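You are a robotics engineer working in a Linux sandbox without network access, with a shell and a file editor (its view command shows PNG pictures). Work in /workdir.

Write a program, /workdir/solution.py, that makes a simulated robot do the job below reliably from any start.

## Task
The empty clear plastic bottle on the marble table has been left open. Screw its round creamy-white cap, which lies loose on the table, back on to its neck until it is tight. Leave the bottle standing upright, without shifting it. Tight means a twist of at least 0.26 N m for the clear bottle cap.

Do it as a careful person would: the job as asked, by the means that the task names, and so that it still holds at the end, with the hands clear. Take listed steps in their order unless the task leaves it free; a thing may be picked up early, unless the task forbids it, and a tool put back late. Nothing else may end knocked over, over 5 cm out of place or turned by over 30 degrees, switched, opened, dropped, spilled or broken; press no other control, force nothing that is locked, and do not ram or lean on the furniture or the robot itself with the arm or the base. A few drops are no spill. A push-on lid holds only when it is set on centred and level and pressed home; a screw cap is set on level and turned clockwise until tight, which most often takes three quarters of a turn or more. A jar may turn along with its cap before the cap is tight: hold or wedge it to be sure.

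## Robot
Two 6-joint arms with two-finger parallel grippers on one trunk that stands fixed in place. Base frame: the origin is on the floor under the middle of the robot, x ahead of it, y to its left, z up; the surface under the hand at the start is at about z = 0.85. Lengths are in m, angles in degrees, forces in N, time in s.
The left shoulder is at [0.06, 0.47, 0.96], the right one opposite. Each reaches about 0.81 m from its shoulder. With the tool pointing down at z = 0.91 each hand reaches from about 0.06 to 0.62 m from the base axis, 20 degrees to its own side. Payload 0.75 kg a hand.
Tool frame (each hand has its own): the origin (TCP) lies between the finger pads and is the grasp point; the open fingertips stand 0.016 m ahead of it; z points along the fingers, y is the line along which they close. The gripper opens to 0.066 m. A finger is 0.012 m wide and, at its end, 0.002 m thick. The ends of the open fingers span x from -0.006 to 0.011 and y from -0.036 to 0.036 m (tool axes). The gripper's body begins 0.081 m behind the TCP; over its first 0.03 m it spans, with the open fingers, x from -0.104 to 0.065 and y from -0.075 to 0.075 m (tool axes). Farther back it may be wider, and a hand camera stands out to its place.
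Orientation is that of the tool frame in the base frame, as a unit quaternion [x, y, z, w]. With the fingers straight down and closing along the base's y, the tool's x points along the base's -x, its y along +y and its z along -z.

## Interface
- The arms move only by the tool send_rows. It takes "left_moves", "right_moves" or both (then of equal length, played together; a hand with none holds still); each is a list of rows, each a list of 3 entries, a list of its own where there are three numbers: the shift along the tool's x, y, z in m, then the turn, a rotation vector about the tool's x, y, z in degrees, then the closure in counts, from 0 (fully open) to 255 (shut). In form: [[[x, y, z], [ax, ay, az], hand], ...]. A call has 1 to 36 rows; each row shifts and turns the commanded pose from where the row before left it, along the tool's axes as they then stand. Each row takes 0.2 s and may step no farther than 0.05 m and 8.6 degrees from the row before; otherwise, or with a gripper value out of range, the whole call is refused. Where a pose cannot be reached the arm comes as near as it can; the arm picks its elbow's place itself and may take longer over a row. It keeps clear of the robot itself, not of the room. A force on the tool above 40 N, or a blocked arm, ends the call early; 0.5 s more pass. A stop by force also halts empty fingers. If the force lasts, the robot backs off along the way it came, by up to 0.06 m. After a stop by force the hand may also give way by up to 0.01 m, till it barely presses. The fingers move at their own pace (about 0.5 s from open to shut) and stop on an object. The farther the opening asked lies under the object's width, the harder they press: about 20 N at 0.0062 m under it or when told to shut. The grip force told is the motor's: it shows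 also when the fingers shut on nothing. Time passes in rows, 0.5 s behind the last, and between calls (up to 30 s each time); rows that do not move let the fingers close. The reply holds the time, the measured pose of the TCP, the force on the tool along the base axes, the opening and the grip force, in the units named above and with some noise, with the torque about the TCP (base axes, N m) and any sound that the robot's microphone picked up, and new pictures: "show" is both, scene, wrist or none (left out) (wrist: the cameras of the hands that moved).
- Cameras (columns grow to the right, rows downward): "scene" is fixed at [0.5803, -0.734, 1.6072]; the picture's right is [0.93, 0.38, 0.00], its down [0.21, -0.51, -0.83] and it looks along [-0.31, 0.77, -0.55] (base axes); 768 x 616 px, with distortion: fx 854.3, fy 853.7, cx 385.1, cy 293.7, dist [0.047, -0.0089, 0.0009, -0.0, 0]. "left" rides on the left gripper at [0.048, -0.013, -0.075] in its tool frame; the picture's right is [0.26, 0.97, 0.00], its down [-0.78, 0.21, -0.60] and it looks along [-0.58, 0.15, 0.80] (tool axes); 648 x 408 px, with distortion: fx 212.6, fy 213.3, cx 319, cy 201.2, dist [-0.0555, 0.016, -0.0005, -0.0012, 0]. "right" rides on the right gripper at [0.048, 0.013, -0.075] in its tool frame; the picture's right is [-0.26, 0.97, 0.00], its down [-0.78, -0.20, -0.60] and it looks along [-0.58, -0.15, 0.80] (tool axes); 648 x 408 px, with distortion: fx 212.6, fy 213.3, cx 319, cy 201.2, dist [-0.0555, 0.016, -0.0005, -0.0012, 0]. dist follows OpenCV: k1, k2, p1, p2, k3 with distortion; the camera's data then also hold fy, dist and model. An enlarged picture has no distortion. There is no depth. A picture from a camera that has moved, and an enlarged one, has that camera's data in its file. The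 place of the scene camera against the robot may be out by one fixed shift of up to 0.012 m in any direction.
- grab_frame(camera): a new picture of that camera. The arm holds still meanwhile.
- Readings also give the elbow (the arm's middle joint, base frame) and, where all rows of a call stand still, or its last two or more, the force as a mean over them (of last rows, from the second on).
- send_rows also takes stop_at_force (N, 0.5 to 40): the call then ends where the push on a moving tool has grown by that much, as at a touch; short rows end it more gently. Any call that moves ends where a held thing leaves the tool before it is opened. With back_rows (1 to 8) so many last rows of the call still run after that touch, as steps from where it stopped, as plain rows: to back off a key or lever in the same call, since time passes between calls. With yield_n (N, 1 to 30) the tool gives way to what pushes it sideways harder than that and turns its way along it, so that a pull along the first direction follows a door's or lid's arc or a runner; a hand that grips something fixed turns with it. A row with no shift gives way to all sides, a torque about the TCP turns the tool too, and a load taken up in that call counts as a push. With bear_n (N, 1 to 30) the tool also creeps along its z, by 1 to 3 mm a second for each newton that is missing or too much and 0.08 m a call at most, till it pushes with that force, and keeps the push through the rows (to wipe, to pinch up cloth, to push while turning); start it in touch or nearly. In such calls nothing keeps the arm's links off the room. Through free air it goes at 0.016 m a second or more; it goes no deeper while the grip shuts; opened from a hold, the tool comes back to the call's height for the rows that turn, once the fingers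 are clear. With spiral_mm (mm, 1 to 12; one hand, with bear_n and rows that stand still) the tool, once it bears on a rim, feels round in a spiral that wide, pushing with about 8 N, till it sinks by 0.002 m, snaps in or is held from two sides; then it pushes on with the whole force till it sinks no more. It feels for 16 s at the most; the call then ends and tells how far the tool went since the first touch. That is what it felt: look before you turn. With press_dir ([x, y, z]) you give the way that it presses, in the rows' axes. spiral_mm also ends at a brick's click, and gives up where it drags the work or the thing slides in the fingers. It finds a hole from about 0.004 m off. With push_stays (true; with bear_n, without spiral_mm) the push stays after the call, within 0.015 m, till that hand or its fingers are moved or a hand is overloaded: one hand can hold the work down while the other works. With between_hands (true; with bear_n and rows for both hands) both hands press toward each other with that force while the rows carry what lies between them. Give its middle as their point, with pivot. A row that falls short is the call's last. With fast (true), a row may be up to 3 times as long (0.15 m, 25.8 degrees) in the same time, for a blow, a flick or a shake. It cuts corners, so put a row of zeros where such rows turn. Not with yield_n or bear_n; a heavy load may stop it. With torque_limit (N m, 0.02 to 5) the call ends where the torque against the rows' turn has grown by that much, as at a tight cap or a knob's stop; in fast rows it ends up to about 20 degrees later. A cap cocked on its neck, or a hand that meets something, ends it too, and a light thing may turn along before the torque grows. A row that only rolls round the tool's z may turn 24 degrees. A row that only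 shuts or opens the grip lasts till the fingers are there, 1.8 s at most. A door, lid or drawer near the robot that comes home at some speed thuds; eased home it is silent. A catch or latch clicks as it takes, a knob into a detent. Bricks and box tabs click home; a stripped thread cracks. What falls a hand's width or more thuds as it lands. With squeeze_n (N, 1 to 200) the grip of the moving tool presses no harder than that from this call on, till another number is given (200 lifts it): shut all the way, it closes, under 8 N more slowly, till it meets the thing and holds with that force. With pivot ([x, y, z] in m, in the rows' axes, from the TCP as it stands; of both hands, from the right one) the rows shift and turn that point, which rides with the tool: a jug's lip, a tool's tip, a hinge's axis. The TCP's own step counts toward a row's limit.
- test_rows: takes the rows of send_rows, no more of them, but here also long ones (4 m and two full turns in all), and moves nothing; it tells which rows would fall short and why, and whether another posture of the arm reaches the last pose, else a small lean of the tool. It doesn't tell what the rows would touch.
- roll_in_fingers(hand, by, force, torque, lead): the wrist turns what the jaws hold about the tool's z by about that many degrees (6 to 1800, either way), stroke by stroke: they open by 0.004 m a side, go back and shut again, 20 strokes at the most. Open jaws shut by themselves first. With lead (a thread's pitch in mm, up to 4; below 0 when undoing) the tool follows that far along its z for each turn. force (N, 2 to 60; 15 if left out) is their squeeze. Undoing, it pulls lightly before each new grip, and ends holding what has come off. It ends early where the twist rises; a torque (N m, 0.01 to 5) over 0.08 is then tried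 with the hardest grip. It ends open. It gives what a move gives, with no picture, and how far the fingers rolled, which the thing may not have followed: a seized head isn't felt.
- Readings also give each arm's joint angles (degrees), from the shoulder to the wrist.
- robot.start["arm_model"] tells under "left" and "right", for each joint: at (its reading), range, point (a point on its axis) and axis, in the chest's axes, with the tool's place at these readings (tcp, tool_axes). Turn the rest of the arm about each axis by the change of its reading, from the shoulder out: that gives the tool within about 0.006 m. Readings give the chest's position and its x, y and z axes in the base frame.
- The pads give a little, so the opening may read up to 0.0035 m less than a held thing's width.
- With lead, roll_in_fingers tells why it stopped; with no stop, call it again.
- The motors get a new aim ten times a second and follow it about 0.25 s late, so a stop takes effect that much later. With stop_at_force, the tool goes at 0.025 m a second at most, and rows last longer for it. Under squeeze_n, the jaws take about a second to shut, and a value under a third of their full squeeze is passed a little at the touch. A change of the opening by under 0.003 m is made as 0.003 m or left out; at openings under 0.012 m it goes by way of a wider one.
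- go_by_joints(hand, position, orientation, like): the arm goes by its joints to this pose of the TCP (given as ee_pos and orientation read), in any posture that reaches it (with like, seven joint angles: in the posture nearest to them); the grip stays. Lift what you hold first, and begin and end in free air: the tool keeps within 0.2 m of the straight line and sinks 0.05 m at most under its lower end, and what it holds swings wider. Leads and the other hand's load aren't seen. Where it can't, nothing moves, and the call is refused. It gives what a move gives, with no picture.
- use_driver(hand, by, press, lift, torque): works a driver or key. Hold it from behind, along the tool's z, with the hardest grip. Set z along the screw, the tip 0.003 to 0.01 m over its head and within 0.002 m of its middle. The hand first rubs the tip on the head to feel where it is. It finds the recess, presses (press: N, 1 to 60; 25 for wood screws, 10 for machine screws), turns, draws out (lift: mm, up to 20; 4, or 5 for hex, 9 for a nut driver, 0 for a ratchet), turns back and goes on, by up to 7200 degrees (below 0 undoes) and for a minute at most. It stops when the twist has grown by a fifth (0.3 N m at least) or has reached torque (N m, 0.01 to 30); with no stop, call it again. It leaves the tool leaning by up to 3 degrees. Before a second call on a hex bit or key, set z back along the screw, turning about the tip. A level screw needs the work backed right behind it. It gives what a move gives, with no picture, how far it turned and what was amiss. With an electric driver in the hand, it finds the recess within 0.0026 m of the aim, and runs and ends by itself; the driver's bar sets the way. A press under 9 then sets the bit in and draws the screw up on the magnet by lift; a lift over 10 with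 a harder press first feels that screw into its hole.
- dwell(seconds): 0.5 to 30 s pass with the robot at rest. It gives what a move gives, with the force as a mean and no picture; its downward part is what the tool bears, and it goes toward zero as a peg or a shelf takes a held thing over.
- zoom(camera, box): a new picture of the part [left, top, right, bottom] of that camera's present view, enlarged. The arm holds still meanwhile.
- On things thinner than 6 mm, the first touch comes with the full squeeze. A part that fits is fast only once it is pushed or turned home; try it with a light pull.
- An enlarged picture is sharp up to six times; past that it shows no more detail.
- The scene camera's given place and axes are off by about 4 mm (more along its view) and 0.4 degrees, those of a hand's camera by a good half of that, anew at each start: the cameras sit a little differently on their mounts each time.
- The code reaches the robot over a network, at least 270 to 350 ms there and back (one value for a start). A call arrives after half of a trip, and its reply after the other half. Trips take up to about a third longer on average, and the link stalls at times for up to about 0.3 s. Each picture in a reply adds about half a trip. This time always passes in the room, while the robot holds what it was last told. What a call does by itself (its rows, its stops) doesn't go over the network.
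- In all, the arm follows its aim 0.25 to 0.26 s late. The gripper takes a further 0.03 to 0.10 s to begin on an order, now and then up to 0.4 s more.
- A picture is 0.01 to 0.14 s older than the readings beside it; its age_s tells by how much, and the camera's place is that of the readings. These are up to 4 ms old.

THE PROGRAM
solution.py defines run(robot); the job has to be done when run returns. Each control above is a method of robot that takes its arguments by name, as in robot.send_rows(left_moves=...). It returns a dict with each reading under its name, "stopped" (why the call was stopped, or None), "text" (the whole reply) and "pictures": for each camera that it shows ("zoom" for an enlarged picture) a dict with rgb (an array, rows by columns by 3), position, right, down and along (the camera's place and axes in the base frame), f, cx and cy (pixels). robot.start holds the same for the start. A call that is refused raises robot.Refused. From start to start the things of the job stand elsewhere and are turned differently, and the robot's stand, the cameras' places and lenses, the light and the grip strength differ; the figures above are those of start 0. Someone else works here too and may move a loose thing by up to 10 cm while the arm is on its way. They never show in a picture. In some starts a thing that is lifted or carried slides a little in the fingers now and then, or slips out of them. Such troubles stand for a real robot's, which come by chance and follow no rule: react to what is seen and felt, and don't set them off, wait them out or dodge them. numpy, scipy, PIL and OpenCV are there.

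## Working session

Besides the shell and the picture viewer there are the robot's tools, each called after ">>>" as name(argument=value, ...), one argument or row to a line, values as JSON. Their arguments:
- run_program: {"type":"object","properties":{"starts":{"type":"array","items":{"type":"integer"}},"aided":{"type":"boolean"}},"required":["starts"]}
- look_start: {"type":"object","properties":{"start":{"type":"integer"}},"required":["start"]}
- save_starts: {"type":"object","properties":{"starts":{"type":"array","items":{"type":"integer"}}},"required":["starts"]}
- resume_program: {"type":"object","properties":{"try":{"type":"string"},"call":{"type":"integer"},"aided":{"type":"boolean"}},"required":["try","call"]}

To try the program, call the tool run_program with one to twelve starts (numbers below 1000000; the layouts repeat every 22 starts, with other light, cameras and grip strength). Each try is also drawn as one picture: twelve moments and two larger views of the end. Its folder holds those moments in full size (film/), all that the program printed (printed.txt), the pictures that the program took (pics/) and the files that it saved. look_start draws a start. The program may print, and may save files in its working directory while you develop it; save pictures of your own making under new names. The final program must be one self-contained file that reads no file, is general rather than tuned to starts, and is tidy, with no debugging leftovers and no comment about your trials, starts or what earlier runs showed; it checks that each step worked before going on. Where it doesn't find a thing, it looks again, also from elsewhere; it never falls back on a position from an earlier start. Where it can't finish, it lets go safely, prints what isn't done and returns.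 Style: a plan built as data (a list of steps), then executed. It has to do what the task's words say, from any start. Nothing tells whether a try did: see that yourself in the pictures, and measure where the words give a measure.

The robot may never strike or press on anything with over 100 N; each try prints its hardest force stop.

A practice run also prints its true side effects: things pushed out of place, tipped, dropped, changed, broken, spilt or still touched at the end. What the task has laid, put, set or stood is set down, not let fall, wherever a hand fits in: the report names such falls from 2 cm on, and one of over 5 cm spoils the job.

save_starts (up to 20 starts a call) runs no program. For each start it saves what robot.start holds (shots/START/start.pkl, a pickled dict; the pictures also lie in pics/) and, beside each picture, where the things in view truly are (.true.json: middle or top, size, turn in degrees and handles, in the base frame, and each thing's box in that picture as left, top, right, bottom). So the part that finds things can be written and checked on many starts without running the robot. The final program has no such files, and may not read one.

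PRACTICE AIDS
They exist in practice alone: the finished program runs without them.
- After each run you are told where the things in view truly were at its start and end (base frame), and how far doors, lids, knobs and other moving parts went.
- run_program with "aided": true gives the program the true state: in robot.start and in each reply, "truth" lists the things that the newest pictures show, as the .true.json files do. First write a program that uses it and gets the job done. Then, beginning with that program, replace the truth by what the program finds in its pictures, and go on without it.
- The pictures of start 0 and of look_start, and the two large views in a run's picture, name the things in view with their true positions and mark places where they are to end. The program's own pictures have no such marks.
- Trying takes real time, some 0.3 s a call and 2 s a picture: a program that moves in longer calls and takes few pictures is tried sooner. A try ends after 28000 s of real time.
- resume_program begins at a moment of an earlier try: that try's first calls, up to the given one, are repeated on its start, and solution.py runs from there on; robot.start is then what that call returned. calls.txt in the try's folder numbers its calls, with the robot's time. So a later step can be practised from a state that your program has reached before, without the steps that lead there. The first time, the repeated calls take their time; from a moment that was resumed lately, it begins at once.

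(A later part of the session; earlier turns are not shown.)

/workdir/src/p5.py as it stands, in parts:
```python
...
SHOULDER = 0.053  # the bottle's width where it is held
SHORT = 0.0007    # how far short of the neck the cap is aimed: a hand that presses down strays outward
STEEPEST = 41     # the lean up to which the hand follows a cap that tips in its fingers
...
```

```bash
cd /workdir; cat > dev/lg2 <<'P'
#!/bin/bash
grep -v -e settle -e travel -e '] fit' -e ' carried ' -e 'T turned' runs/$1*/log.txt | sed -E 's/ +/ /g' | cut -c1-170 | sed -n "1,${2:-40}p"
P
chmod +x dev/lg2; dev/lg2 078; dev/mk x14; echo "3.5 0 1" > dev/mode
```

```text
[137] == see that the cap sits level 176.8
[139] stroke 0 55.629893887663656 -104.37010611233634
[142] FAILED the cap sits askew
[142] T tle[0.307, -0.029, 0.906] y-169.0 t0 cap[0.308, -0.025, 0.963] y-73.0 t23
[142] == set the cap on the neck 182.5
[155] T holder open [ 0.3026 -0.0304 0.9358] 0.0659 tle[0.307, -0.029, 0.906] y-169.0 t0 cap[0.308, -0.027, 0.962] y-70.0 t20
[158] T before grip tle[0.307, -0.029, 0.906] y-169.0 t0 cap[0.308, -0.027, 0.962] y-70.0 t20
[159] T light grip 0.0544 tle[0.307, -0.03, 0.906] y-169.0 t0 cap[0.308, -0.027, 0.962] y-70.0 t20
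[161] T pressed 0.054 [ 0.3003 -0.0274 0.9361] [-7. 14.5 15.6] tle[0.307, -0.031, 0.906] y-169.0 t0 cap[0.308, -0.028, 0.962] y-70.0 t20
[167] T miss [-0.1 1.3 4.8] piv -16 tle[0.308, -0.032, 0.906] y-169.0 t0 cap[0.307, -0.031, 0.975] y-70.0 t6
[174] T miss [-1.1 0.1 3.7] piv -16 tle[0.308, -0.033, 0.906] y-169.0 t0 cap[0.307, -0.033, 0.974] y-70.0 t6
[175] down
[179] T miss [ 1. -1.3 -3.7] piv -16 tle[0.309, -0.033, 0.906] y-169.0 t0 cap[0.309, -0.035, 0.966] y-70.0 t7
[180] spiral
[184] T miss [ 0.6 0.1 -8.7] piv -18 tle[0.31, -0.033, 0.906] y-169.0 t0 cap[0.31, -0.033, 0.961] y-70.0 t5
[184] T released tle[0.31, -0.033, 0.906] y-169.0 t0 cap[0.31, -0.033, 0.961] y-70.0 t5
[184] == see that the cap sits level 229.9
[186] stroke 0 55.629893887663656 -104.37010611233634
[189] == screw the cap tight 236.6
[191] stroke 0 55.629893887663656 -104.37010611233634
[200] T before regrip tle[0.31, -0.033, 0.906] y-169.0 t0 cap[0.31, -0.033, 0.96] y-70.0 t0
[218] T before regrip tle[0.31, -0.033, 0.906] y-169.0 t0 cap[0.31, -0.033, 0.958] y129.0 t0
[240] T before regrip tle[0.311, -0.033, 0.906] y-169.0 t0 cap[0.311, -0.033, 0.957] y28.0 t0
[245] == let go 320.9
[247] T worker up tle[0.31, -0.033, 0.906] y-169.0 t0 cap[0.31, -0.033, 0.957] y23.0 t0
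[248] T holder open [ 0.2997 -0.0267 0.9288] 0.0655 tle[0.308, -0.032, 0.906] y-168.0 t0 cap[0.308, -0.032, 0.957] y24.0 t0
[250] T holder up [ 0.3016 -0.027 0.9472] [ 2.6 -9. -4.7] tle[0.307, -0.032, 0.906] y-168.0 t0 cap[0.307, -0.032, 0.957] y24.0 t0
[252] T holder out tle[0.307, -0.032, 0.906] y-168.0 t0 cap[0.307, -0.032, 0.957] y24.0 t0
[252] == check the result 332.7
[254] == withdraw the hands 332.7
[258] by joints [ 46.9027 -20.3997 99.3879 -0.8614 96.8818 1.4718] [ 46.8973 -19.2048 100.3645 -0.7239 96.4429 1.2249] 343.4
[258] T end tle[0.307, -0.032, 0.906] y-168.0 t0 cap[0.307, -0.032, 0.957] y24.0 t0
1778 solution.py
```

>>> resume_program(
  try="077_start162",
  call=110,
  aided=true,
)

```text
start 162: the program ran to its end; ended at 182 s after 33 calls; force stops 0; side effects: clear bottle is still touched; picture: runs/079_start162/film.png
truly, at the start (base frame, m): clear bottle middle [0.251, -0.014, 0.906], turned -170.0 degrees; clear bottle cap middle [0.47, 0.01, 0.858], turned -90.0 degrees; scale tare button middle [0.544, 0.065, 0.869], slid to -0.0 (shut 0.0, open 0.002); steel plate middle [0.583, -0.203, 0.864], turned -90.0 degrees; steel plate middle [0.583, -0.202, 0.86], turned -90.0 degrees; mint-stained paper cup middle [0.545, -0.366, 0.892], turned -90.0 degrees; clean paper cup middle [0.55, 0.3, 0.892], turned -80.0 degrees; scale middle [0.63, 0.12, 0.859], turned -90.0 degrees; purple-stained paper cup middle [0.643, -0.333, 0.892], turned -90.0 degrees; clean paper cup middle [0.54, 0.395, 0.892], turned -125.0 degrees
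truly, at the end (base frame, m): clear bottle middle [0.307, -0.029, 0.906], turned -169.0 degrees; clear bottle cap middle [0.307, -0.029, 0.96], turned -78.0 degrees; scale tare button middle [0.544, 0.065, 0.869], slid to -0.0 (shut 0.0, open 0.002); steel plate middle [0.583, -0.203, 0.864], turned -90.0 degrees; steel plate middle [0.583, -0.202, 0.86], turned -90.0 degrees; scale middle [0.63, 0.12, 0.859], turned -90.0 degrees; clean paper cup middle [0.55, 0.3, 0.892], turned -80.0 degrees
truly, parts that move: scale tare button slides from 0 (shut) to 2 (open) mm: -0 at the start, -0 to -0 on the way, -0 at the end
/workdir/runs/077_start162/k8.pkl 0.0
```

```bash
cd /workdir; dev/lg2 079 60
```

```text
[110] == set the cap on the neck 150.0
[121] T miss [0.5 0.8 6. ] piv -20 tle[0.306, -0.029, 0.906] y-170.0 t0 cap[0.306, -0.028, 0.976] y-79.0 t3
[128] T miss [-0.9 -0.9 4.6] piv -20 tle[0.306, -0.029, 0.906] y-170.0 t0 cap[0.305, -0.03, 0.974] y-79.0 t3
[129] down
[133] T miss [0.7 1.6 0.3] piv -20 tle[0.306, -0.029, 0.906] y-170.0 t0 cap[0.307, -0.028, 0.969] y-79.0 t4
[133] recentre
[134] spiral
[138] T miss [ 0.6 0.8 -9.7] piv -23 tle[0.307, -0.029, 0.906] y-169.0 t0 cap[0.307, -0.028, 0.96] y-78.0 t0
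[138] T released tle[0.307, -0.029, 0.906] y-169.0 t0 cap[0.307, -0.028, 0.96] y-78.0 t0
[138] == see that the cap sits level 174.2
[140] stroke 0 55.629893887663656 -104.37010611233634
```

```bash
cd /workdir; echo "5.5 0 1" > dev/mode
```

```text
(no output)
```

>>> resume_program(
  try="077_start162",
  call=110,
  aided=true,
)

```text
start 162: the program ran to its end; ended at 186 s after 35 calls; force stops 0; side effects: clear bottle is still touched; picture: runs/080_start162/film.png
truly, at the start (base frame, m): clear bottle middle [0.251, -0.014, 0.906], turned -170.0 degrees; clear bottle cap middle [0.47, 0.01, 0.858], turned -90.0 degrees; scale tare button middle [0.544, 0.065, 0.869], slid to -0.0 (shut 0.0, open 0.002); steel plate middle [0.583, -0.203, 0.864], turned -90.0 degrees; steel plate middle [0.583, -0.202, 0.86], turned -90.0 degrees; mint-stained paper cup middle [0.545, -0.366, 0.892], turned -90.0 degrees; clean paper cup middle [0.55, 0.3, 0.892], turned -80.0 degrees; scale middle [0.63, 0.12, 0.859], turned -90.0 degrees; purple-stained paper cup middle [0.643, -0.333, 0.892], turned -90.0 degrees; clean paper cup middle [0.54, 0.395, 0.892], turned -125.0 degrees
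truly, at the end (base frame, m): clear bottle middle [0.307, -0.03, 0.906], turned -169.0 degrees; clear bottle cap middle [0.307, -0.03, 0.96], turned -78.0 degrees; scale tare button middle [0.544, 0.065, 0.869], slid to -0.0 (shut 0.0, open 0.002); steel plate middle [0.583, -0.203, 0.864], turned -90.0 degrees; steel plate middle [0.583, -0.202, 0.86], turned -90.0 degrees; scale middle [0.63, 0.12, 0.859], turned -90.0 degrees; clean paper cup middle [0.55, 0.3, 0.892], turned -80.0 degrees; mint-stained paper cup middle [0.545, -0.366, 0.892], turned -90.0 degrees
truly, parts that move: scale tare button slides from 0 (shut) to 2 (open) mm: -0 at the start, -0 to -0 on the way, -0 at the end
/workdir/runs/077_start162/k8.pkl 0.0
```

```bash
cd /workdir; dev/lg2 080 60; echo "-4.5 0 1" > dev/mode
```

```text
[110] == set the cap on the neck 150.0
[124] T miss [-0.5 0.2 5.2] piv -20 tle[0.306, -0.029, 0.906] y-170.0 t0 cap[0.305, -0.029, 0.975] y-79.0 t3
[125] down
[129] T miss [1.9 5. 1. ] piv -22 tle[0.306, -0.029, 0.906] y-170.0 t0 cap[0.308, -0.025, 0.97] y-78.0 t3
[129] recentre
[130] spiral
[134] T miss [2.1 5.5 0.4] piv -25 tle[0.306, -0.029, 0.906] y-170.0 t0 cap[0.308, -0.024, 0.97] y-78.0 t4
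[134] recentre
[136] spiral
[140] T miss [ 0.6 1.1 -10.2] piv -21 tle[0.307, -0.03, 0.906] y-169.0 t0 cap[0.306, -0.03, 0.96] y-78.0 t0
[140] T released tle[0.307, -0.03, 0.906] y-169.0 t0 cap[0.306, -0.03, 0.96] y-78.0 t0
[140] == see that the cap sits level 178.6
[142] stroke 0 55.629893887663656 -104.37010611233634
```

>>> resume_program(
  try="077_start162",
  call=110,
  aided=true,
)

```text
start 162: the program ran to its end; ended at 200 s after 43 calls; force stops 0; side effects: clear bottle is still touched; picture: runs/081_start162/film.png
truly, at the start (base frame, m): clear bottle middle [0.251, -0.014, 0.906], turned -170.0 degrees; clear bottle cap middle [0.47, 0.01, 0.858], turned -90.0 degrees; scale tare button middle [0.544, 0.065, 0.869], slid to -0.0 (shut 0.0, open 0.002); steel plate middle [0.583, -0.203, 0.864], turned -90.0 degrees; steel plate middle [0.583, -0.202, 0.86], turned -90.0 degrees; mint-stained paper cup middle [0.545, -0.366, 0.892], turned -90.0 degrees; clean paper cup middle [0.55, 0.3, 0.892], turned -80.0 degrees; scale middle [0.63, 0.12, 0.859], turned -90.0 degrees; purple-stained paper cup middle [0.643, -0.333, 0.892], turned -90.0 degrees; clean paper cup middle [0.54, 0.395, 0.892], turned -125.0 degrees
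truly, at the end (base frame, m): clear bottle middle [0.307, -0.03, 0.906], turned -170.0 degrees; clear bottle cap middle [0.307, -0.03, 0.96], turned -79.0 degrees; scale tare button middle [0.544, 0.065, 0.869], slid to -0.0 (shut 0.0, open 0.002); steel plate middle [0.583, -0.203, 0.864], turned -90.0 degrees; steel plate middle [0.583, -0.202, 0.86], turned -90.0 degrees; scale middle [0.63, 0.12, 0.859], turned -90.0 degrees; clean paper cup middle [0.55, 0.3, 0.892], turned -80.0 degrees; mint-stained paper cup middle [0.545, -0.366, 0.892], turned -90.0 degrees
truly, parts that move: scale tare button slides from 0 (shut) to 2 (open) mm: -0 at the start, -0 to -0 on the way, -0 at the end
/workdir/runs/077_start162/k8.pkl 0.0
```

```bash
cd /workdir; dev/lg2 081 60; echo "4 3 1" > dev/mode
```

```text
[110] == set the cap on the neck 150.0
[124] T miss [-0.1 0.5 4.6] piv -20 tle[0.306, -0.029, 0.906] y-170.0 t0 cap[0.305, -0.029, 0.974] y-79.0 t3
[125] down
[129] T miss [-1.5 -1.1 -0.8] piv -20 tle[0.306, -0.029, 0.906] y-170.0 t0 cap[0.303, -0.032, 0.969] y-79.0 t3
[129] recentre
[130] spiral
[134] T miss [-1.4 -2.3 -5.9] piv -8 tle[0.305, -0.03, 0.906] y-170.0 t0 cap[0.304, -0.033, 0.964] y-79.0 t17
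[134] recentre
[136] spiral
[140] T miss [-1. -1.8 -6.7] piv -5 tle[0.306, -0.03, 0.906] y-170.0 t0 cap[0.304, -0.032, 0.963] y-79.0 t17
[140] recentre
[142] spiral
[146] T miss [ 0.8 -0.1 -7.2] piv -13 tle[0.306, -0.03, 0.906] y-170.0 t0 cap[0.306, -0.031, 0.963] y-79.0 t11
[147] T pulled 5.4 [-2.1 -2.5 -6.9] tle[0.306, -0.03, 0.906] y-170.0 t0 cap[0.305, -0.033, 0.968] y-79.0 t10
[148] T released tle[0.307, -0.029, 0.906] y-170.0 t0 cap[0.307, -0.029, 0.961] y-79.0 t4
[148] == see that the cap sits level 193.5
[150] stroke 0 55.629893887663656 -104.37010611233634
```

>>> resume_program(
  try="065_start145",
  call=97,
  aided=true,
)

```text
start 145: the program ran to its end; ended at 159 s after 33 calls; force stops 0; side effects: clear bottle is still touched; picture: runs/082_start145/film.png
truly, at the start (base frame, m): clear bottle middle [0.336, 0.031, 0.906], turned -7.0 degrees; clear bottle cap middle [0.52, 0.01, 0.858], turned -90.0 degrees; scale tare button middle [0.594, 0.065, 0.869], slid to -0.0 (shut 0.0, open 0.002); clean paper cup middle [0.6, 0.3, 0.892], turned -80.0 degrees; steel plate middle [0.633, -0.203, 0.864], turned -90.0 degrees
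truly, at the end (base frame, m): clear bottle middle [0.338, 0.034, 0.906], turned -7.0 degrees; clear bottle cap middle [0.338, 0.034, 0.96], turned -107.0 degrees; scale tare button middle [0.594, 0.065, 0.869], slid to -0.0 (shut 0.0, open 0.002); scale middle [0.68, 0.12, 0.859], turned -90.0 degrees; clean paper cup middle [0.6, 0.3, 0.892], turned -80.0 degrees; steel plate middle [0.633, -0.203, 0.864], turned -90.0 degrees; steel plate middle [0.633, -0.202, 0.86], turned -90.0 degrees; clean paper cup middle [0.59, 0.395, 0.892], turned -125.0 degrees
truly, parts that move: scale tare button slides from 0 (shut) to 2 (open) mm: -0 at the start, -0 to -0 on the way, -0 at the end
/workdir/runs/065_start145/k8.pkl 0.0
```

```bash
cd /workdir; dev/lg2 082 60
```

```text
[97] == set the cap on the neck 125.8
[108] T miss [-1.5 -0.1 5.5] piv -23 tle[0.335, 0.035, 0.906] y-7.0 t0 cap[0.333, 0.035, 0.975] y-105.0 t3
[114] T miss [-0.1 0.8 2.2] piv -22 tle[0.335, 0.035, 0.906] y-7.0 t0 cap[0.334, 0.036, 0.972] y-105.0 t3
[115] down
[119] T miss [ 1.5 -1.5 -3. ] piv -23 tle[0.336, 0.035, 0.906] y-7.0 t0 cap[0.337, 0.033, 0.967] y-105.0 t3
[119] recentre
[120] spiral
[124] T miss [ 0.3 -0.7 -9.4] piv -26 tle[0.339, 0.033, 0.906] y-8.0 t1 cap[0.339, 0.032, 0.961] y-107.0 t1
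[124] T released tle[0.339, 0.033, 0.906] y-8.0 t1 cap[0.339, 0.032, 0.961] y-107.0 t1
[124] == see that the cap sits level 146.4
[126] stroke 0 106.34377026098596 -53.656229739014044
```

```bash
cd /workdir; sed -i 's/^SHORT = 0.0007 /SHORT = 0.0005 /' src/p5.py; dev/mk x14; echo "4.5 0 1" > dev/mode
```

```text
1778 solution.py
```

>>> resume_program(
  try="065_start145",
  call=97,
  aided=true,
)

```text
start 145: the program ran to its end; ended at 178 s after 50 calls; force stops 0; side effects: clear bottle is still touched; picture: runs/083_start145/film.png
truly, at the start (base frame, m): clear bottle middle [0.336, 0.031, 0.906], turned -7.0 degrees; clear bottle cap middle [0.52, 0.01, 0.858], turned -90.0 degrees; scale tare button middle [0.594, 0.065, 0.869], slid to -0.0 (shut 0.0, open 0.002); clean paper cup middle [0.6, 0.3, 0.892], turned -80.0 degrees; steel plate middle [0.633, -0.203, 0.864], turned -90.0 degrees
truly, at the end (base frame, m): clear bottle middle [0.334, 0.036, 0.906], turned -7.0 degrees; clear bottle cap middle [0.334, 0.036, 0.96], turned -107.0 degrees; scale tare button middle [0.594, 0.065, 0.869], slid to -0.0 (shut 0.0, open 0.002); scale middle [0.68, 0.12, 0.859], turned -90.0 degrees; clean paper cup middle [0.6, 0.3, 0.892], turned -80.0 degrees; steel plate middle [0.633, -0.203, 0.864], turned -90.0 degrees; steel plate middle [0.633, -0.202, 0.86], turned -90.0 degrees; clean paper cup middle [0.59, 0.395, 0.892], turned -125.0 degrees
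truly, parts that move: scale tare button slides from 0 (shut) to 2 (open) mm: -0 at the start, -0 to -0 on the way, -0 at the end
/workdir/runs/065_start145/k8.pkl 0.0
```

>>> resume_program(
  try="077_start162",
  call=110,
  aided=true,
)

```text
start 162: the program ran to its end; ended at 195 s after 44 calls; force stops 0; side effects: clear bottle is still touched; picture: runs/084_start162/film.png
truly, at the start (base frame, m): clear bottle middle [0.251, -0.014, 0.906], turned -170.0 degrees; clear bottle cap middle [0.47, 0.01, 0.858], turned -90.0 degrees; scale tare button middle [0.544, 0.065, 0.869], slid to -0.0 (shut 0.0, open 0.002); steel plate middle [0.583, -0.203, 0.864], turned -90.0 degrees; steel plate middle [0.583, -0.202, 0.86], turned -90.0 degrees; mint-stained paper cup middle [0.545, -0.366, 0.892], turned -90.0 degrees; clean paper cup middle [0.55, 0.3, 0.892], turned -80.0 degrees; scale middle [0.63, 0.12, 0.859], turned -90.0 degrees; purple-stained paper cup middle [0.643, -0.333, 0.892], turned -90.0 degrees; clean paper cup middle [0.54, 0.395, 0.892], turned -125.0 degrees
truly, at the end (base frame, m): clear bottle middle [0.307, -0.03, 0.906], turned -169.0 degrees; clear bottle cap middle [0.306, -0.03, 0.96], turned -78.0 degrees; scale tare button middle [0.544, 0.065, 0.869], slid to -0.0 (shut 0.0, open 0.002); steel plate middle [0.583, -0.203, 0.864], turned -90.0 degrees; steel plate middle [0.583, -0.202, 0.86], turned -90.0 degrees; scale middle [0.63, 0.12, 0.859], turned -90.0 degrees; clean paper cup middle [0.55, 0.3, 0.892], turned -80.0 degrees; mint-stained paper cup middle [0.545, -0.366, 0.892], turned -90.0 degrees
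truly, parts that move: scale tare button slides from 0 (shut) to 2 (open) mm: -0 at the start, -0 to -0 on the way, -0 at the end
/workdir/runs/077_start162/k8.pkl 0.0
```

>>> resume_program(
  try="064_start134",
  call=109,
  aided=true,
)

```text
start 134: the program ran to its end; ended at 224 s after 60 calls; force stops 0; side effects: clear bottle is still touched; picture: runs/085_start134/film.png
truly, at the start (base frame, m): clear bottle middle [0.288, -0.084, 0.906], turned -102.0 degrees; clear bottle cap middle [0.47, 0.06, 0.858], turned -90.0 degrees; scale tare button middle [0.544, 0.115, 0.869], slid to -0.0 (shut 0.0, open 0.002); short stirring stick middle [0.55, -0.319, 0.896], turned -3.0 degrees; mint-stained paper cup middle [0.545, -0.316, 0.892], turned -90.0 degrees; steel plate middle [0.583, -0.153, 0.864], turned -90.0 degrees; steel plate middle [0.583, -0.152, 0.86], turned -90.0 degrees; purple-stained paper cup middle [0.643, -0.283, 0.892], turned -90.0 degrees; scale middle [0.63, 0.17, 0.859], turned -90.0 degrees; clean paper cup middle [0.55, 0.35, 0.892], turned -80.0 degrees
truly, at the end (base frame, m): clear bottle middle [0.374, -0.052, 0.906], turned -104.0 degrees; clear bottle cap middle [0.374, -0.052, 0.96], turned -106.0 degrees; steel plate middle [0.583, -0.153, 0.864], turned -90.0 degrees; steel plate middle [0.583, -0.152, 0.86], turned -90.0 degrees; scale tare button middle [0.544, 0.115, 0.869], slid to -0.0 (shut 0.0, open 0.002); mint-stained paper cup middle [0.545, -0.316, 0.892], turned -90.0 degrees; scale middle [0.63, 0.17, 0.859], turned -90.0 degrees; purple-stained paper cup middle [0.643, -0.283, 0.892], turned -90.0 degrees; orange-stained paper cup middle [0.637, -0.356, 0.892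], turned -90.0 degrees; pink-smeared stirring stick middle [0.726, -0.25, 0.913], turned 161.0 degrees; marbled stirring stick middle [0.691, -0.324, 0.906], turned 157.0 degrees; white-tipped stirring stick middle [0.704, -0.316, 0.896], turned 142.0 degrees; two-tone paper cup middle [0.743, -0.263, 0.892], turned -90.0 degrees; pink-stained paper cup middle [0.703, -0.324, 0.892], turned -90.0 degrees; mint-stained stirring stick middle [0.745, -0.278, 0.91], turned -60.0 degrees; clean paper cup middle [0.55, 0.35, 0.892], turned -80.0 degrees
truly, parts that move: scale tare button slides from 0 (shut) to 2 (open) mm: -0 at the start, -0 to -0 on the way, -0 at the end
/workdir/runs/064_start134/k8.pkl 0.0
```

```bash
cd /workdir; for r in 083 084 085; do dev/lg2 $r 60 | sed -E 's/tle\[/[/; s/ y-?[0-9.]+//g'; done
```

```text
[97] == set the cap on the neck 125.8
[109] T miss [-1.8 -0.7 5.3] piv -22 [0.335, 0.035, 0.906] t0 cap[0.333, 0.035, 0.975] t3
[119] T miss [-0.8 -0.5 2.5] piv -22 [0.335, 0.035, 0.906] t0 cap[0.334, 0.036, 0.972] t3
[120] down
[124] T miss [ 2. -3.5 2.1] piv -22 [0.335, 0.035, 0.906] t0 cap[0.336, 0.032, 0.972] t3
[124] recentre
[125] spiral
[129] T miss [ 5.7 -8.1 1. ] piv -26 [0.335, 0.035, 0.906] t0 cap[0.34, 0.027, 0.97] t2
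[129] recentre
[131] spiral
[135] T miss [ 3.2 -6.5 -1.9] piv -33 [0.335, 0.036, 0.906] t0 cap[0.337, 0.03, 0.968] t9
[135] recentre
[137] spiral
[141] T miss [ 0.5 -0.6 -8.2] piv -28 [0.334, 0.036, 0.906] t0 cap[0.334, 0.036, 0.961] t4
[141] T released [0.334, 0.036, 0.906] t0 cap[0.334, 0.036, 0.961] t4
[141] == see that the cap sits level 165.1
[143] stroke 0 106.34377026098596 -53.656229739014044
[110] == set the cap on the neck 150.0
[123] T miss [-0.6 0.8 3.9] piv -20 [0.306, -0.029, 0.906] t0 cap[0.305, -0.029, 0.974] t3
[133] T miss [-0.4 -0.1 4.9] piv -20 [0.306, -0.029, 0.906] t0 cap[0.305, -0.03, 0.975] t3
[134] down
[138] T miss [3.4 2.4 1.6] piv -20 [0.306, -0.029, 0.906] t0 cap[0.309, -0.027, 0.971] t4
[138] recentre
[139] spiral
[143] T miss [4. 4.4 1.2] piv -24 [0.307, -0.029, 0.906] t0 cap[0.31, -0.025, 0.97] t3
[143] recentre
[145] spiral
[149] T miss [ 0.3 0.7 -9.3] piv -21 [0.306, -0.03, 0.906] t0 cap[0.306, -0.03, 0.96] t0
[149] T released [0.306, -0.03, 0.906] t0 cap[0.306, -0.03, 0.96] t0
[149] == see that the cap sits level 187.2
[151] stroke 0 55.629893887663656 -104.37010611233634
[109] == set the cap on the neck 153.9
[126] T miss [-3.9 -0.9 6.6] piv -33 [0.376, -0.05, 0.906] t0 cap[0.372, -0.05, 0.975] t2
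[131] T miss [0.8 1. 4.4] piv -32 [0.376, -0.05, 0.906] t0 cap[0.376, -0.049, 0.972] t2
[138] T miss [0.2 0.6 2.6] piv -32 [0.376, -0.05, 0.906] t0 cap[0.376, -0.05, 0.972] t2
[139] down
[143] T miss [2.6 4.9 0.5] piv -33 [0.376, -0.05, 0.906] t0 cap[0.379, -0.046, 0.971] t3
[143] recentre
[144] spiral
[148] T miss [2.5 6. 1.9] piv -33 [0.377, -0.049, 0.906] t0 cap[0.38, -0.044, 0.971] t3
[148] recentre
[150] spiral
[154] T miss [2.5 3.6 1.5] piv -33 [0.376, -0.05, 0.906] t0 cap[0.378, -0.047, 0.97] t1
[154] recentre
[156] spiral
[160] T miss [-1.8 -1.6 -4.2] piv -32 [0.374, -0.051, 0.906] t0 cap[0.374, -0.052, 0.96] t0
[161] T pulled 2.4 [-4.3 -4.4 -3.9] [0.371, -0.053, 0.906] t0 cap[0.371, -0.055, 0.963] t1
[162] T released [0.373, -0.052, 0.906] t0 cap[0.374, -0.052, 0.961] t2
[162] == see that the cap sits level 214.7
[164] stroke 0 47.74254914186882 -112.25745085813118
```

```bash
cd /workdir; dev/mk x1
```

```text
1768 solution.py
```

>>> run_program(
  starts=[165,166,167,168,169,170,171,172,173,174,175],
)

```text
start 165: the program ran to its end; ended at 266 s after 204 calls; force stops 0; side effects: none; picture: runs/086_start165/film.png
truly, at the start (base frame, m): clear bottle middle [0.354, -0.112, 0.906], turned -106.0 degrees; clear bottle cap middle [0.47, -0.04, 0.858], turned -90.0 degrees; scale tare button middle [0.544, 0.015, 0.869], slid to -0.0 (shut 0.0, open 0.002); steel plate middle [0.583, -0.253, 0.864], turned -90.0 degrees; steel plate middle [0.583, -0.252, 0.86], turned -90.0 degrees; short stirring stick middle [0.55, -0.419, 0.896], turned -3.0 degrees; mint-stained paper cup middle [0.545, -0.416, 0.892], turned -90.0 degrees; clean paper cup middle [0.55, 0.25, 0.892], turned -80.0 degrees; scale middle [0.63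, 0.07, 0.859], turned -90.0 degrees; purple-stained paper cup middle [0.643, -0.383, 0.892], turned -90.0 degrees; clean paper cup middle [0.54, 0.345, 0.892], turned -125.0 degrees
truly, at the end (base frame, m): clear bottle middle [0.357, -0.113, 0.906], turned -106.0 degrees; clear bottle cap middle [0.357, -0.113, 0.957], turned 12.0 degrees; clean paper cup middle [0.54, 0.345, 0.892], turned -125.0 degrees; clean paper cup middle [0.55, 0.25, 0.892], turned -80.0 degrees; short stirring stick middle [0.55, -0.419, 0.896], turned -3.0 degrees; mint-stained paper cup middle [0.545, -0.416, 0.892], turned -90.0 degrees; clean paper cup middle [0.55, 0.44, 0.892], turned -40.0 degrees; steel plate middle [0.583, -0.253, 0.864], turned -90.0 degrees; steel plate middle [0.583, -0.252, 0.86], turned -90.0 degrees
truly, parts that move: scale tare button slides from 0 (shut) to 2 (open) mm: -0 at the start, -0 to -0 on the way, -0 at the end
The cap is tight on the upright bottle.

start 166: the program ran to its end; ended at 296 s after 218 calls; force stops 0; side effects: none; picture: runs/086_start166/film.png
truly, at the start (base frame, m): clear bottle middle [0.287, 0.007, 0.906], turned -57.0 degrees; clear bottle cap middle [0.47, 0.06, 0.858], turned -90.0 degrees; scale tare button middle [0.544, 0.115, 0.869], slid to -0.0 (shut 0.0, open 0.002); clean paper cup middle [0.55, 0.35, 0.892], turned -80.0 degrees; steel plate middle [0.583, -0.153, 0.864], turned -90.0 degrees; steel plate middle [0.583, -0.152, 0.86], turned -90.0 degrees; scale middle [0.63, 0.17, 0.859], turned -90.0 degrees; short stirring stick middle [0.55, -0.319, 0.896], turned -3.0 degrees; mint-stained paper cup middle [0.545, -0.316, 0.892], turned -90.0 degrees; clean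 paper cup middle [0.54, 0.445, 0.892], turned -125.0 degrees
truly, at the end (base frame, m): clear bottle middle [0.291, 0.009, 0.906], turned -60.0 degrees; clear bottle cap middle [0.291, 0.009, 0.957], turned -32.0 degrees; short stirring stick middle [0.55, -0.319, 0.896], turned -3.0 degrees; mint-stained paper cup middle [0.545, -0.316, 0.892], turned -90.0 degrees; clean paper cup middle [0.55, 0.35, 0.892], turned -80.0 degrees; clean paper cup middle [0.54, 0.445, 0.892], turned -125.0 degrees; scale tare button middle [0.544, 0.115, 0.869], slid to -0.0 (shut 0.0, open 0.002); steel plate middle [0.583, -0.153, 0.864], turned -90.0 degrees; steel plate middle [0.583, -0.152, 0.86], turned -90.0 degrees
truly, parts that move: scale tare button slides from 0 (shut) to 2 (open) mm: -0 at the start, -0 to -0 on the way, -0 at the end
The cap is tight on the upright bottle.

start 167: the program ran to its end; ended at 287 s after 228 calls; force stops 0; side effects: none; picture: runs/086_start167/film.png
truly, at the start (base frame, m): clear bottle middle [0.336, 0.031, 0.906], turned -7.0 degrees; clear bottle cap middle [0.52, 0.01, 0.858], turned -90.0 degrees; scale tare button middle [0.594, 0.065, 0.869], slid to -0.0 (shut 0.0, open 0.002); clean paper cup middle [0.6, 0.3, 0.892], turned -80.0 degrees; steel plate middle [0.633, -0.203, 0.864], turned -90.0 degrees; steel plate middle [0.633, -0.202, 0.86], turned -90.0 degrees
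truly, at the end (base frame, m): clear bottle middle [0.323, -0.046, 0.906], turned -17.0 degrees; clear bottle cap middle [0.323, -0.046, 0.957], turned 9.0 degrees; clean paper cup middle [0.6, 0.3, 0.892], turned -80.0 degrees; clean paper cup middle [0.59, 0.395, 0.892], turned -125.0 degrees; short stirring stick middle [0.6, -0.369, 0.896], turned -3.0 degrees; mint-stained paper cup middle [0.594, -0.366, 0.892], turned -90.0 degrees
truly, parts that move: scale tare button slides from 0 (shut) to 2 (open) mm: -0 at the start, -0 to -0 on the way, -0 at the end
Could not look the bottle over: the bottle is not where it was.
The cap is tight on the upright bottle.

start 168: the program ran to its end; ended at 285 s after 214 calls; force stops 0; side effects: none; picture: runs/086_start168/film.png
truly, at the start (base frame, m): clear bottle middle [0.326, -0.063, 0.906], turned 173.0 degrees; clear bottle cap middle [0.52, 0.01, 0.858], turned -90.0 degrees; steel plate middle [0.633, -0.203, 0.864], turned -90.0 degrees; scale tare button middle [0.594, 0.065, 0.869], slid to -0.0 (shut 0.0, open 0.002); steel plate middle [0.633, -0.202, 0.86], turned -90.0 degrees; short stirring stick middle [0.6, -0.369, 0.896], turned -3.0 degrees; mint-stained paper cup middle [0.595, -0.366, 0.892], turned -90.0 degrees; clean paper cup middle [0.6, 0.3, 0.892], turned -80.0 degrees
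truly, at the end (base frame, m): clear bottle middle [0.326, -0.065, 0.906], turned 173.0 degrees; clear bottle cap middle [0.326, -0.065, 0.957], turned 23.0 degrees; clean paper cup middle [0.6, 0.3, 0.892], turned -80.0 degrees; short stirring stick middle [0.6, -0.369, 0.896], turned -3.0 degrees; mint-stained paper cup middle [0.595, -0.366, 0.892], turned -90.0 degrees; clean paper cup middle [0.59, 0.395, 0.892], turned -125.0 degrees
truly, parts that move: scale tare button slides from 0 (shut) to 2 (open) mm: -0 at the start, -0 to -0 on the way, -0 at the end
The cap is tight on the upright bottle.

start 169: the program ran to its end; ended at 299 s after 218 calls; force stops 0; side effects: none; picture: runs/086_start169/film.png
truly, at the start (base frame, m): clear bottle middle [0.306, -0.032, 0.906], turned 92.0 degrees; clear bottle cap middle [0.47, 0.01, 0.858], turned -90.0 degrees; steel plate middle [0.583, -0.203, 0.864], turned -90.0 degrees; steel plate middle [0.583, -0.202, 0.86], turned -90.0 degrees; short stirring stick middle [0.55, -0.369, 0.896], turned -3.0 degrees; mint-stained paper cup middle [0.545, -0.366, 0.892], turned -90.0 degrees; scale tare button middle [0.544, 0.065, 0.869], slid to -0.0 (shut 0.0, open 0.002); clean paper cup middle [0.55, 0.3, 0.892], turned -80.0 degrees; purple-stained paper cup middle [0.643, -0.333, 0.892], turned -90.0 degrees; scale middle [0.63, 0.12, 0.859], turned -90.0 degrees; orange-stained paper cup middle [0.637, -0.406, 0.892], turned -90.0 degrees
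truly, at the end (base frame, m): clear bottle middle [0.311, -0.034, 0.906], turned 92.0 degrees; clear bottle cap middle [0.311, -0.034, 0.957], turned 0.0 degrees; clean paper cup middle [0.55, 0.3, 0.892], turned -80.0 degrees; clean paper cup middle [0.54, 0.395, 0.892], turned -125.0 degrees; short stirring stick middle [0.55, -0.369, 0.896], turned -3.0 degrees; mint-stained paper cup middle [0.545, -0.366, 0.892], turned -90.0 degrees; clean paper cup middle [0.55, 0.49, 0.892], turned -40.0 degrees; steel plate middle [0.583, -0.203, 0.864], turned -90.0 degrees; scale tare button middle [0.544, 0.065, 0.869], slid to -0.0 (shut 0.0, open 0.002); steel plate middle [0.583, -0.202, 0.86], turned -90.0 degrees
truly, parts that move: scale tare button slides from 0 (shut) to 2 (open) mm: -0 at the start, -0 to -0 on the way, -0 at the end
The cap is tight on the upright bottle.

start 170: the program ran to its end; ended at 279 s after 202 calls; force stops 0; side effects: none; picture: runs/086_start170/film.png
truly, at the start (base frame, m): clear bottle middle [0.402, -0.127, 0.906], turned 113.0 degrees; clear bottle cap middle [0.47, 0.01, 0.858], turned -90.0 degrees; short stirring stick middle [0.55, -0.369, 0.896], turned -3.0 degrees; mint-stained paper cup middle [0.545, -0.366, 0.892], turned -90.0 degrees; scale tare button middle [0.544, 0.065, 0.869], slid to -0.0 (shut 0.0, open 0.002); steel plate middle [0.583, -0.203, 0.864], turned -90.0 degrees; steel plate middle [0.583, -0.202, 0.86], turned -90.0 degrees; purple-stained paper cup middle [0.643, -0.333, 0.892], turned -90.0 degrees; clean paper cup middle [0.55, 0.3, 0.892], turned -80.0 degrees; orange-stained paper cup middle [0.637, -0.406, 0.892], turned -90.0 degrees; scale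 middle [0.63, 0.12, 0.859], turned -90.0 degrees; marbled stirring stick middle [0.691, -0.374, 0.906], turned 157.0 degrees; cream-stained stirring stick middle [0.659, -0.465, 0.903], turned 179.0 degrees; pink-smeared stirring stick middle [0.726, -0.3, 0.913], turned 161.0 degrees; pink-stained paper cup middle [0.703, -0.374, 0.892], turned -90.0 degrees; clean paper cup middle [0.54, 0.395, 0.892], turned -125.0 degrees
truly, at the end (base frame, m): clear bottle middle [0.402, -0.129, 0.906], turned 111.0 degrees; clear bottle cap middle [0.402, -0.129, 0.957], turned 6.0 degrees; clean paper cup middle [0.55, 0.3, 0.892], turned -80.0 degrees; clean paper cup middle [0.54, 0.395, 0.892], turned -125.0 degrees; short stirring stick middle [0.55, -0.369, 0.896], turned -3.0 degrees; mint-stained paper cup middle [0.545, -0.366, 0.892], turned -90.0 degrees; clean paper cup middle [0.55, 0.49, 0.892], turned -40.0 degrees; steel plate middle [0.583, -0.203, 0.864], turned -90.0 degrees; scale tare button middle [0.544, 0.065, 0.869], slid to -0.0 (shut 0.0, open 0.002); steel plate middle [0.583, -0.202, 0.86], turned -90.0 degrees
truly, parts that move: scale tare button slides from 0 (shut) to 2 (open) mm: -0 at the start, -0 to -0 on the way, -0 at the end
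The cap is tight on the upright bottle.

start 171: the program ran to its end; ended at 309 s after 251 calls; force stops 0; side effects: none; picture: runs/086_start171/film.png
truly, at the start (base frame, m): clear bottle middle [0.338, -0.158, 0.906], turned 126.0 degrees; clear bottle cap middle [0.52, -0.04, 0.858], turned -90.0 degrees; scale tare button middle [0.594, 0.015, 0.869], slid to -0.0 (shut 0.0, open 0.002); clean paper cup middle [0.6, 0.25, 0.892], turned -80.0 degrees; scale middle [0.68, 0.07, 0.859], turned -90.0 degrees
truly, at the end (base frame, m): clear bottle middle [0.368, -0.104, 0.906], turned 132.0 degrees; clear bottle cap middle [0.368, -0.104, 0.957], turned 9.0 degrees; clean paper cup middle [0.59, 0.345, 0.892], turned -125.0 degrees; clean paper cup middle [0.6, 0.25, 0.892], turned -80.0 degrees; clean paper cup middle [0.6, 0.44, 0.892], turned -40.0 degrees
truly, parts that move: scale tare button slides from 0 (shut) to 2 (open) mm: -0 at the start, -0 to -0 on the way, -0 at the end
Could not align the fixed camera: the bottle is not where it was.
The cap is tight on the upright bottle.

start 172: the program ran to its end; ended at 295 s after 215 calls; force stops 0; side effects: none; picture: runs/086_start172/film.png
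truly, at the start (base frame, m): clear bottle middle [0.402, -0.084, 0.906], turned 37.0 degrees; clear bottle cap middle [0.47, 0.06, 0.858], turned -90.0 degrees; short stirring stick middle [0.55, -0.319, 0.896], turned -3.0 degrees; mint-stained paper cup middle [0.544, -0.316, 0.892], turned -90.0 degrees; steel plate middle [0.583, -0.153, 0.864], turned -90.0 degrees; steel plate middle [0.583, -0.152, 0.86], turned -90.0 degrees; scale tare button middle [0.544, 0.115, 0.869], slid to -0.0 (shut 0.0, open 0.002); purple-stained paper cup middle [0.643, -0.283, 0.892], turned -90.0 degrees; orange-stained paper cup middle [0.637, -0.356, 0.892], turned -90.0 degrees; scale middle [0.63, 0.17, 0.859], turned -90.0 degrees; clean paper cup middle [0.55, 0.35, 0.892], turned -80.0 degrees; marbled stirring stick middle [0.691, -0.324, 0.906], turned 157.0 degrees
truly, at the end (base frame, m): clear bottle middle [0.404, -0.086, 0.906], turned 37.0 degrees; clear bottle cap middle [0.404, -0.086, 0.957], turned 8.0 degrees; clean paper cup middle [0.55, 0.35, 0.892], turned -80.0 degrees; clean paper cup middle [0.54, 0.445, 0.892], turned -125.0 degrees; short stirring stick middle [0.55, -0.319, 0.896], turned -3.0 degrees; mint-stained paper cup middle [0.544, -0.316, 0.892], turned -90.0 degrees; scale tare button middle [0.544, 0.115, 0.869], slid to -0.0 (shut 0.0, open 0.002)
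truly, parts that move: scale tare button slides from 0 (shut) to 2 (open) mm: -0 at the start, -0 to -0 on the way, -0 at the end
The cap is tight on the upright bottle.

start 173: the program ran to its end; ended at 297 s after 219 calls; force stops 0; side effects: none; picture: runs/086_start173/film.png
truly, at the start (base frame, m): clear bottle middle [0.302, 0.01, 0.906], turned 41.0 degrees; clear bottle cap middle [0.47, 0.01, 0.858], turned -90.0 degrees; scale tare button middle [0.544, 0.065, 0.869], slid to -0.0 (shut 0.0, open 0.002); clean paper cup middle [0.55, 0.3, 0.892], turned -80.0 degrees; steel plate middle [0.583, -0.203, 0.864], turned -90.0 degrees; steel plate middle [0.583, -0.202, 0.86], turned -90.0 degrees; scale middle [0.63, 0.12, 0.859], turned -90.0 degrees; short stirring stick middle [0.55, -0.369, 0.896], turned -3.0 degrees; mint-stained paper cup middle [0.545, -0.366, 0.892], turned -90.0 degrees; clean paper cup middle [0.54, 0.395, 0.892], turned -125.0 degrees
truly, at the end (base frame, m): clear bottle middle [0.304, 0.011, 0.906], turned 41.0 degrees; clear bottle cap middle [0.304, 0.011, 0.957], turned -30.0 degrees; short stirring stick middle [0.55, -0.369, 0.896], turned -3.0 degrees; mint-stained paper cup middle [0.545, -0.366, 0.892], turned -90.0 degrees; clean paper cup middle [0.55, 0.3, 0.892], turned -80.0 degrees; clean paper cup middle [0.54, 0.395, 0.892], turned -125.0 degrees; steel plate middle [0.583, -0.203, 0.864], turned -90.0 degrees; steel plate middle [0.583, -0.202, 0.86], turned -90.0 degrees
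truly, parts that move: scale tare button slides from 0 (shut) to 2 (open) mm: -0 at the start, -0 to -0 on the way, -0 at the end
The cap is tight on the upright bottle.

start 174: the program ran to its end; ended at 237 s after 266 calls; force stops 0; side effects: none; picture: runs/086_start174/film.png
truly, at the start (base frame, m): clear bottle middle [0.395, 0.004, 0.906], turned 99.0 degrees; clear bottle cap middle [0.47, 0.11, 0.858], turned -90.0 degrees; scale tare button middle [0.544, 0.165, 0.869], slid to -0.0 (shut 0.0, open 0.002); steel plate middle [0.583, -0.103, 0.864], turned -90.0 degrees; short stirring stick middle [0.55, -0.269, 0.896], turned -3.0 degrees; mint-stained paper cup middle [0.544, -0.266, 0.892], turned -90.0 degrees; steel plate middle [0.583, -0.102, 0.86], turned -90.0 degrees; purple-stained paper cup middle [0.643, -0.233, 0.892], turned -90.0 degrees; scale middle [0.63, 0.22, 0.859], turned -90.0 degrees
truly, at the end (base frame, m): clear bottle middle [0.395, 0.004, 0.906], turned 99.0 degrees; clear bottle cap middle [0.47, 0.11, 0.858], turned -90.0 degrees; short stirring stick middle [0.55, -0.269, 0.896], turned -3.0 degrees; mint-stained paper cup middle [0.544, -0.266, 0.892], turned -90.0 degrees; clean paper cup middle [0.55, 0.4, 0.892], turned -80.0 degrees; scale tare button middle [0.544, 0.165, 0.869], slid to -0.0 (shut 0.0, open 0.002); clean paper cup middle [0.54, 0.495, 0.892], turned -125.0 degrees
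truly, parts that move: scale tare button slides from 0 (shut) to 2 (open) mm: -0 at the start, -0 to -0 on the way, -0 at the end
Could not align the fixed camera: the bottle has moved.
Could not align the fixed camera: the bottle has moved.
Could not align the fixed camera: the bottle has moved.
Could not align the fixed camera: the bottle has moved.
Could not align the fixed camera: the bottle has moved.
Not done: align the fixed camera, find the bottle and the cap, choose the hands, look the bottle over, measure the neck, line up the holding hand, pick up the cap, carry the cap to the bottle, hold the bottle, set the cap on the neck, see that the cap sits level, screw the cap tight, let go, check the result, withdraw the hands.

start 175: the program ran to its end; ended at 284 s after 213 calls; force stops 0; side effects: none; picture: runs/086_start175/film.png
truly, at the start (base frame, m): clear bottle middle [0.412, -0.172, 0.906], turned 129.0 degrees; short stirring stick middle [0.6, -0.419, 0.896], turned -3.0 degrees; mint-stained paper cup middle [0.594, -0.416, 0.892], turned -90.0 degrees; clear bottle cap middle [0.52, -0.04, 0.858], turned -90.0 degrees; steel plate middle [0.633, -0.253, 0.864], turned -90.0 degrees; steel plate middle [0.633, -0.252, 0.86], turned -90.0 degrees; purple-stained paper cup middle [0.693, -0.383, 0.892], turned -90.0 degrees; scale tare button middle [0.594, 0.015, 0.869], slid to -0.0 (shut 0.0, open 0.002); orange-stained paper cup middle [0.687, -0.456, 0.892], turned -90.0 degrees; marbled stirring stick middle [0.741, -0.424, 0.906], turned 157.0 degrees; cream-stained stirring stick middle [0.709, -0.515, 0.903], turned 179.0 degrees; clean paper cup middle [0.6, 0.25, 0.892], turned -80.0 degrees; pink-smeared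 stirring stick middle [0.776, -0.351, 0.913], turned 161.0 degrees; pink-stained paper cup middle [0.753, -0.424, 0.892], turned -90.0 degrees; cream-stained paper cup middle [0.721, -0.52, 0.892], turned -90.0 degrees; mint-stained stirring stick middle [0.795, -0.379, 0.91], turned -60.0 degrees
truly, at the end (base frame, m): clear bottle middle [0.416, -0.172, 0.906], turned 130.0 degrees; clear bottle cap middle [0.416, -0.172, 0.957], turned 8.0 degrees; clean paper cup middle [0.59, 0.345, 0.892], turned -125.0 degrees; clean paper cup middle [0.6, 0.25, 0.892], turned -80.0 degrees; short stirring stick middle [0.6, -0.419, 0.896], turned -3.0 degrees; mint-stained paper cup middle [0.594, -0.416, 0.892], turned -90.0 degrees
truly, parts that move: scale tare button slides from 0 (shut) to 2 (open) mm: -0 at the start, -0 to -0 on the way, -0 at the end
The cap is tight on the upright bottle.
```

```bash
cd /workdir; grep -v -e settle -e travel runs/086_start174/log.txt | cut -c1-170 | head -48; grep 'scene shift' runs/086*/log.txt | cut -c6-; python dev/an35.py 086 086
```

```text
[0] == clear the view 0.0
[2] KEEP k0
[2] == align the fixed camera 4.3
[4] search bottle scene [0.36 0.   0.85] [(0.22, 1), (0.2, 1), (0.19, 1), (0.19, 1), (0.19, 1), (0.18, 1)]
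[5] fit bottle scene 0.3 [0.3999 0.0022 0.8472] [-0.3 -0.2] 
[7] search bottle scene [0.56 0.   0.85] [(0.2, 1), (0.19, 1), (0.19, 1), (0.18, 1), (0.18, 1), (0.17, 1)]
[9] search bottle scene [0.3  0.24 0.85] [(0.22, 0), (0.19, 1), (0.18, 0), (0.18, 1), (0.11, 0), (0.09, 0)]
[10] fit bottle scene 0.23 [0.4338 0.1966 0.8368] [-0.2 -1. ] 
[12] search bottle scene [ 0.3  -0.24  0.85] [(0.17, 1), (0.15, 1), (0.15, 1), (0.15, 0), (0.15, 0), (0.15, 1)]
[14] search bottle scene [0.52 0.24 0.85] [(0.22, 1), (0.22, 0), (0.2, 0), (0.2, 0), (0.19, 0), (0.18, 1)]
[15] fit bottle scene 0.23 [0.4329 0.2032 0.8419] [-0.7 -1.6] 
[16] fit bottle scene 0.14 [0.4751 0.1025 0.8529] [-0.1 -1.2] 
[18] search bottle scene [ 0.52 -0.24  0.85] [(0.19, 1), (0.19, 1), (0.18, 1), (0.18, 1), (0.17, 1), (0.17, 1)]
[21] search bottle left [0.36 0.   0.85] [(0.36, 2), (0.36, 2), (0.31, 4), (0.31, 4), (0.21, 7), (0.2, 7)]
[22] fit bottle left 0.56 [ 0.3733 -0.0067  0.854 ] [1.3 0.7] 
[26] search bottle right [ 0.3735 -0.0066  0.85  ] [(0.52, 3), (0.26, 8), (0.25, 5)]
[27] fit bottle right 0.63 [ 0.4024 -0.0116  0.8417] [-0.6  3.6] 
[30] fit bottle view 0.62 [0.4011 0.0014 0.8422] [-0.1 -0.3] 
[34] search bottle scene [ 0.3735 -0.0066  0.85  ] [(0.21, 1), (0.2, 0), (0.18, 1), (0.18, 1), (0.18, 1), (0.18, 0)]
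[36] search bottle scene [0.36 0.   0.85] [(0.21, 1), (0.21, 1), (0.19, 1), (0.18, 1), (0.17, 1), (0.17, 0)]
[38] search bottle scene [0.56 0.   0.85] [(0.2, 0), (0.19, 1), (0.19, 1), (0.18, 0), (0.18, 1), (0.17, 1)]
[40] search bottle scene [ 0.3  -0.24  0.85] [(0.17, 0), (0.15, 1), (0.15, 1), (0.15, 1), (0.15, 0), (0.15, 0)]
[42] search bottle scene [0.3  0.24 0.85] [(0.22, 0), (0.2, 1), (0.18, 1), (0.18, 0), (0.1, 1), (0.1, 1)]
[43] fit bottle scene 0.24 [0.4316 0.1986 0.8389] [ 0.6 -0.6] 
[45] search bottle scene [ 0.52 -0.24  0.85] [(0.19, 1), (0.19, 1), (0.19, 1), (0.18, 1), (0.17, 1), (0.17, 1)]
[47] search bottle scene [0.52 0.24 0.85] [(0.23, 1), (0.22, 1), (0.21, 0), (0.2, 1), (0.19, 0), (0.18, 1)]
[48] fit bottle scene 0.15 [0.4782 0.0952 0.8486] [-1.3 -1.1] 
[49] fit bottle scene 0.25 [0.4343 0.2017 0.8405] [-1.3 -1.5] 
[52] search bottle right [ 0.3735 -0.0066  0.85  ] [(0.35, 1), (0.28, 6), (0.28, 6), (0.27, 10), (0.27, 1), (0.25, 14)]
[53] fit bottle right 0.61 [ 0.398  -0.0001  0.8459] [-0.4 -0.4] 
[54] FAILED the bottle has moved
[54] T  
[54] == clear the view 50.3
[56] KEEP k0
[56] == align the fixed camera 52.8
[58] search bottle scene [0.4009 0.0004 0.85  ] [(0.2, 1), (0.19, 1), (0.18, 1), (0.18, 1), (0.18, 0), (0.18, 0)]
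[60] search bottle scene [0.36 0.   0.85] [(0.21, 1), (0.2, 0), (0.19, 0), (0.19, 0), (0.19, 0), (0.18, 1)]
[62] search bottle scene [0.56 0.   0.85] [(0.19, 0), (0.19, 1), (0.19, 1), (0.18, 0), (0.18, 1), (0.17, 1)]
[64] search bottle scene [0.3  0.24 0.85] [(0.22, 0), (0.2, 0), (0.18, 0), (0.18, 1), (0.1, 0), (0.09, 1)]
[65] fit bottle scene 0.24 [0.4347 0.1933 0.8345] [ 0.  -0.3] 
[67] search bottle scene [ 0.3  -0.24  0.85] [(0.17, 0), (0.16, 1), (0.15, 0), (0.15, 1), (0.15, 0), (0.14, 1)]
[69] search bottle scene [0.52 0.24 0.85] [(0.22, 1), (0.22, 1), (0.21, 0), (0.2, 1), (0.19, 1), (0.19, 0)]
[70] fit bottle scene 0.23 [0.4357 0.1934 0.8348] [-0.3 -0.3] 
[71] fit bottle scene 0.15 [0.4752 0.1017 0.8539] [-0.9 -0.3] 
[73] search bottle scene [ 0.52 -0.24  0.85] [(0.2, 1), (0.19, 1), (0.18, 1), (0.18, 1), (0.17, 1), (0.17, 1)]
[76] search bottle left [0.4009 0.0004 0.85  ] [(0.37, 2), (0.37, 2), (0.3, 6), (0.21, 5), (0.2, 6), (0.19, 10)]
[77] fit bottle left 0.53 [ 0.3745 -0.0033  0.8548] [1.2 0.6] 
[81] search bottle right [ 0.3747 -0.0032  0.85  ] [(0.48, 0), (0.28, 2), (0.26, 1)]
086_start165/log.txt:[19] scene shift [-0.0112 -0.0027  0.    ]
086_start166/log.txt:[19] scene shift [ 0.0118  0.0175 -0.    ]
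086_start167/log.txt:[19] scene shift [ 0.0055 -0.0032  0.    ]
086_start168/log.txt:[19] scene shift [-0.01   -0.0091  0.    ]
086_start169/log.txt:[19] scene shift [-0.0017 -0.0046  0.    ]
086_start170/log.txt:[19] scene shift [0.0034 0.0014 0.    ]
086_start171/log.txt:[43] scene shift [ 0.0125  0.0003 -0.    ]
086_start172/log.txt:[19] scene shift [-0.0011 -0.0175 -0.    ]
086_start173/log.txt:[19] scene shift [-0.0015  0.0013 -0.    ]
086_start175/log.txt:[27] scene shift [ 0.0056 -0.0052  0.    ]
086_165 z7 (-1.2,0.1,4|7)v(0.5,-0.3,-1|7)c@(-0.2,0.2,-8|9) 
086_166 z8 (-0.7,-0.7,4|9)v(-0.2,0.4,-5|9)@(0.6,0.3,-9|10) 
086_167 z11 (-1.1,0.6,5|29)v(-2.1,0.3,-1|29)c@(0.2,-0.3,-8|31) 
086_168 z8 (0.3,-0.3,3|26)v(0.7,-1.4,-1|26)c@(0.9,-0.1,-10|28) 
086_169 z6 (-0.9,0.2,5|20)v(-0.2,-0.7,0|20)c@(-1.0,0.1,-5|23) 
086_170 z7 (-0.3,-0.1,3|17)v(0.7,-0.0,-1|17)c@(0.6,-0.4,-10|18) 
086_171 z8 (0.6,-0.3,3|18)v(0.2,-0.6,-7|18)@(-0.3,0.0,-6|20) 
086_172 z6 (-0.4,1.0,4|31)v(-0.1,-1.7,-3|31)c@(-0.2,-0.3,-8|33) 
086_173 z10 (0.3,0.4,5|14)v(0.2,0.2,-7|14)@(0.2,0.1,-7|16) 
086_175 z7 (-0.1,0.8,4|12)v(-2.6,0.6,-0|12)c@(0.5,-0.3,-9|13) 
```

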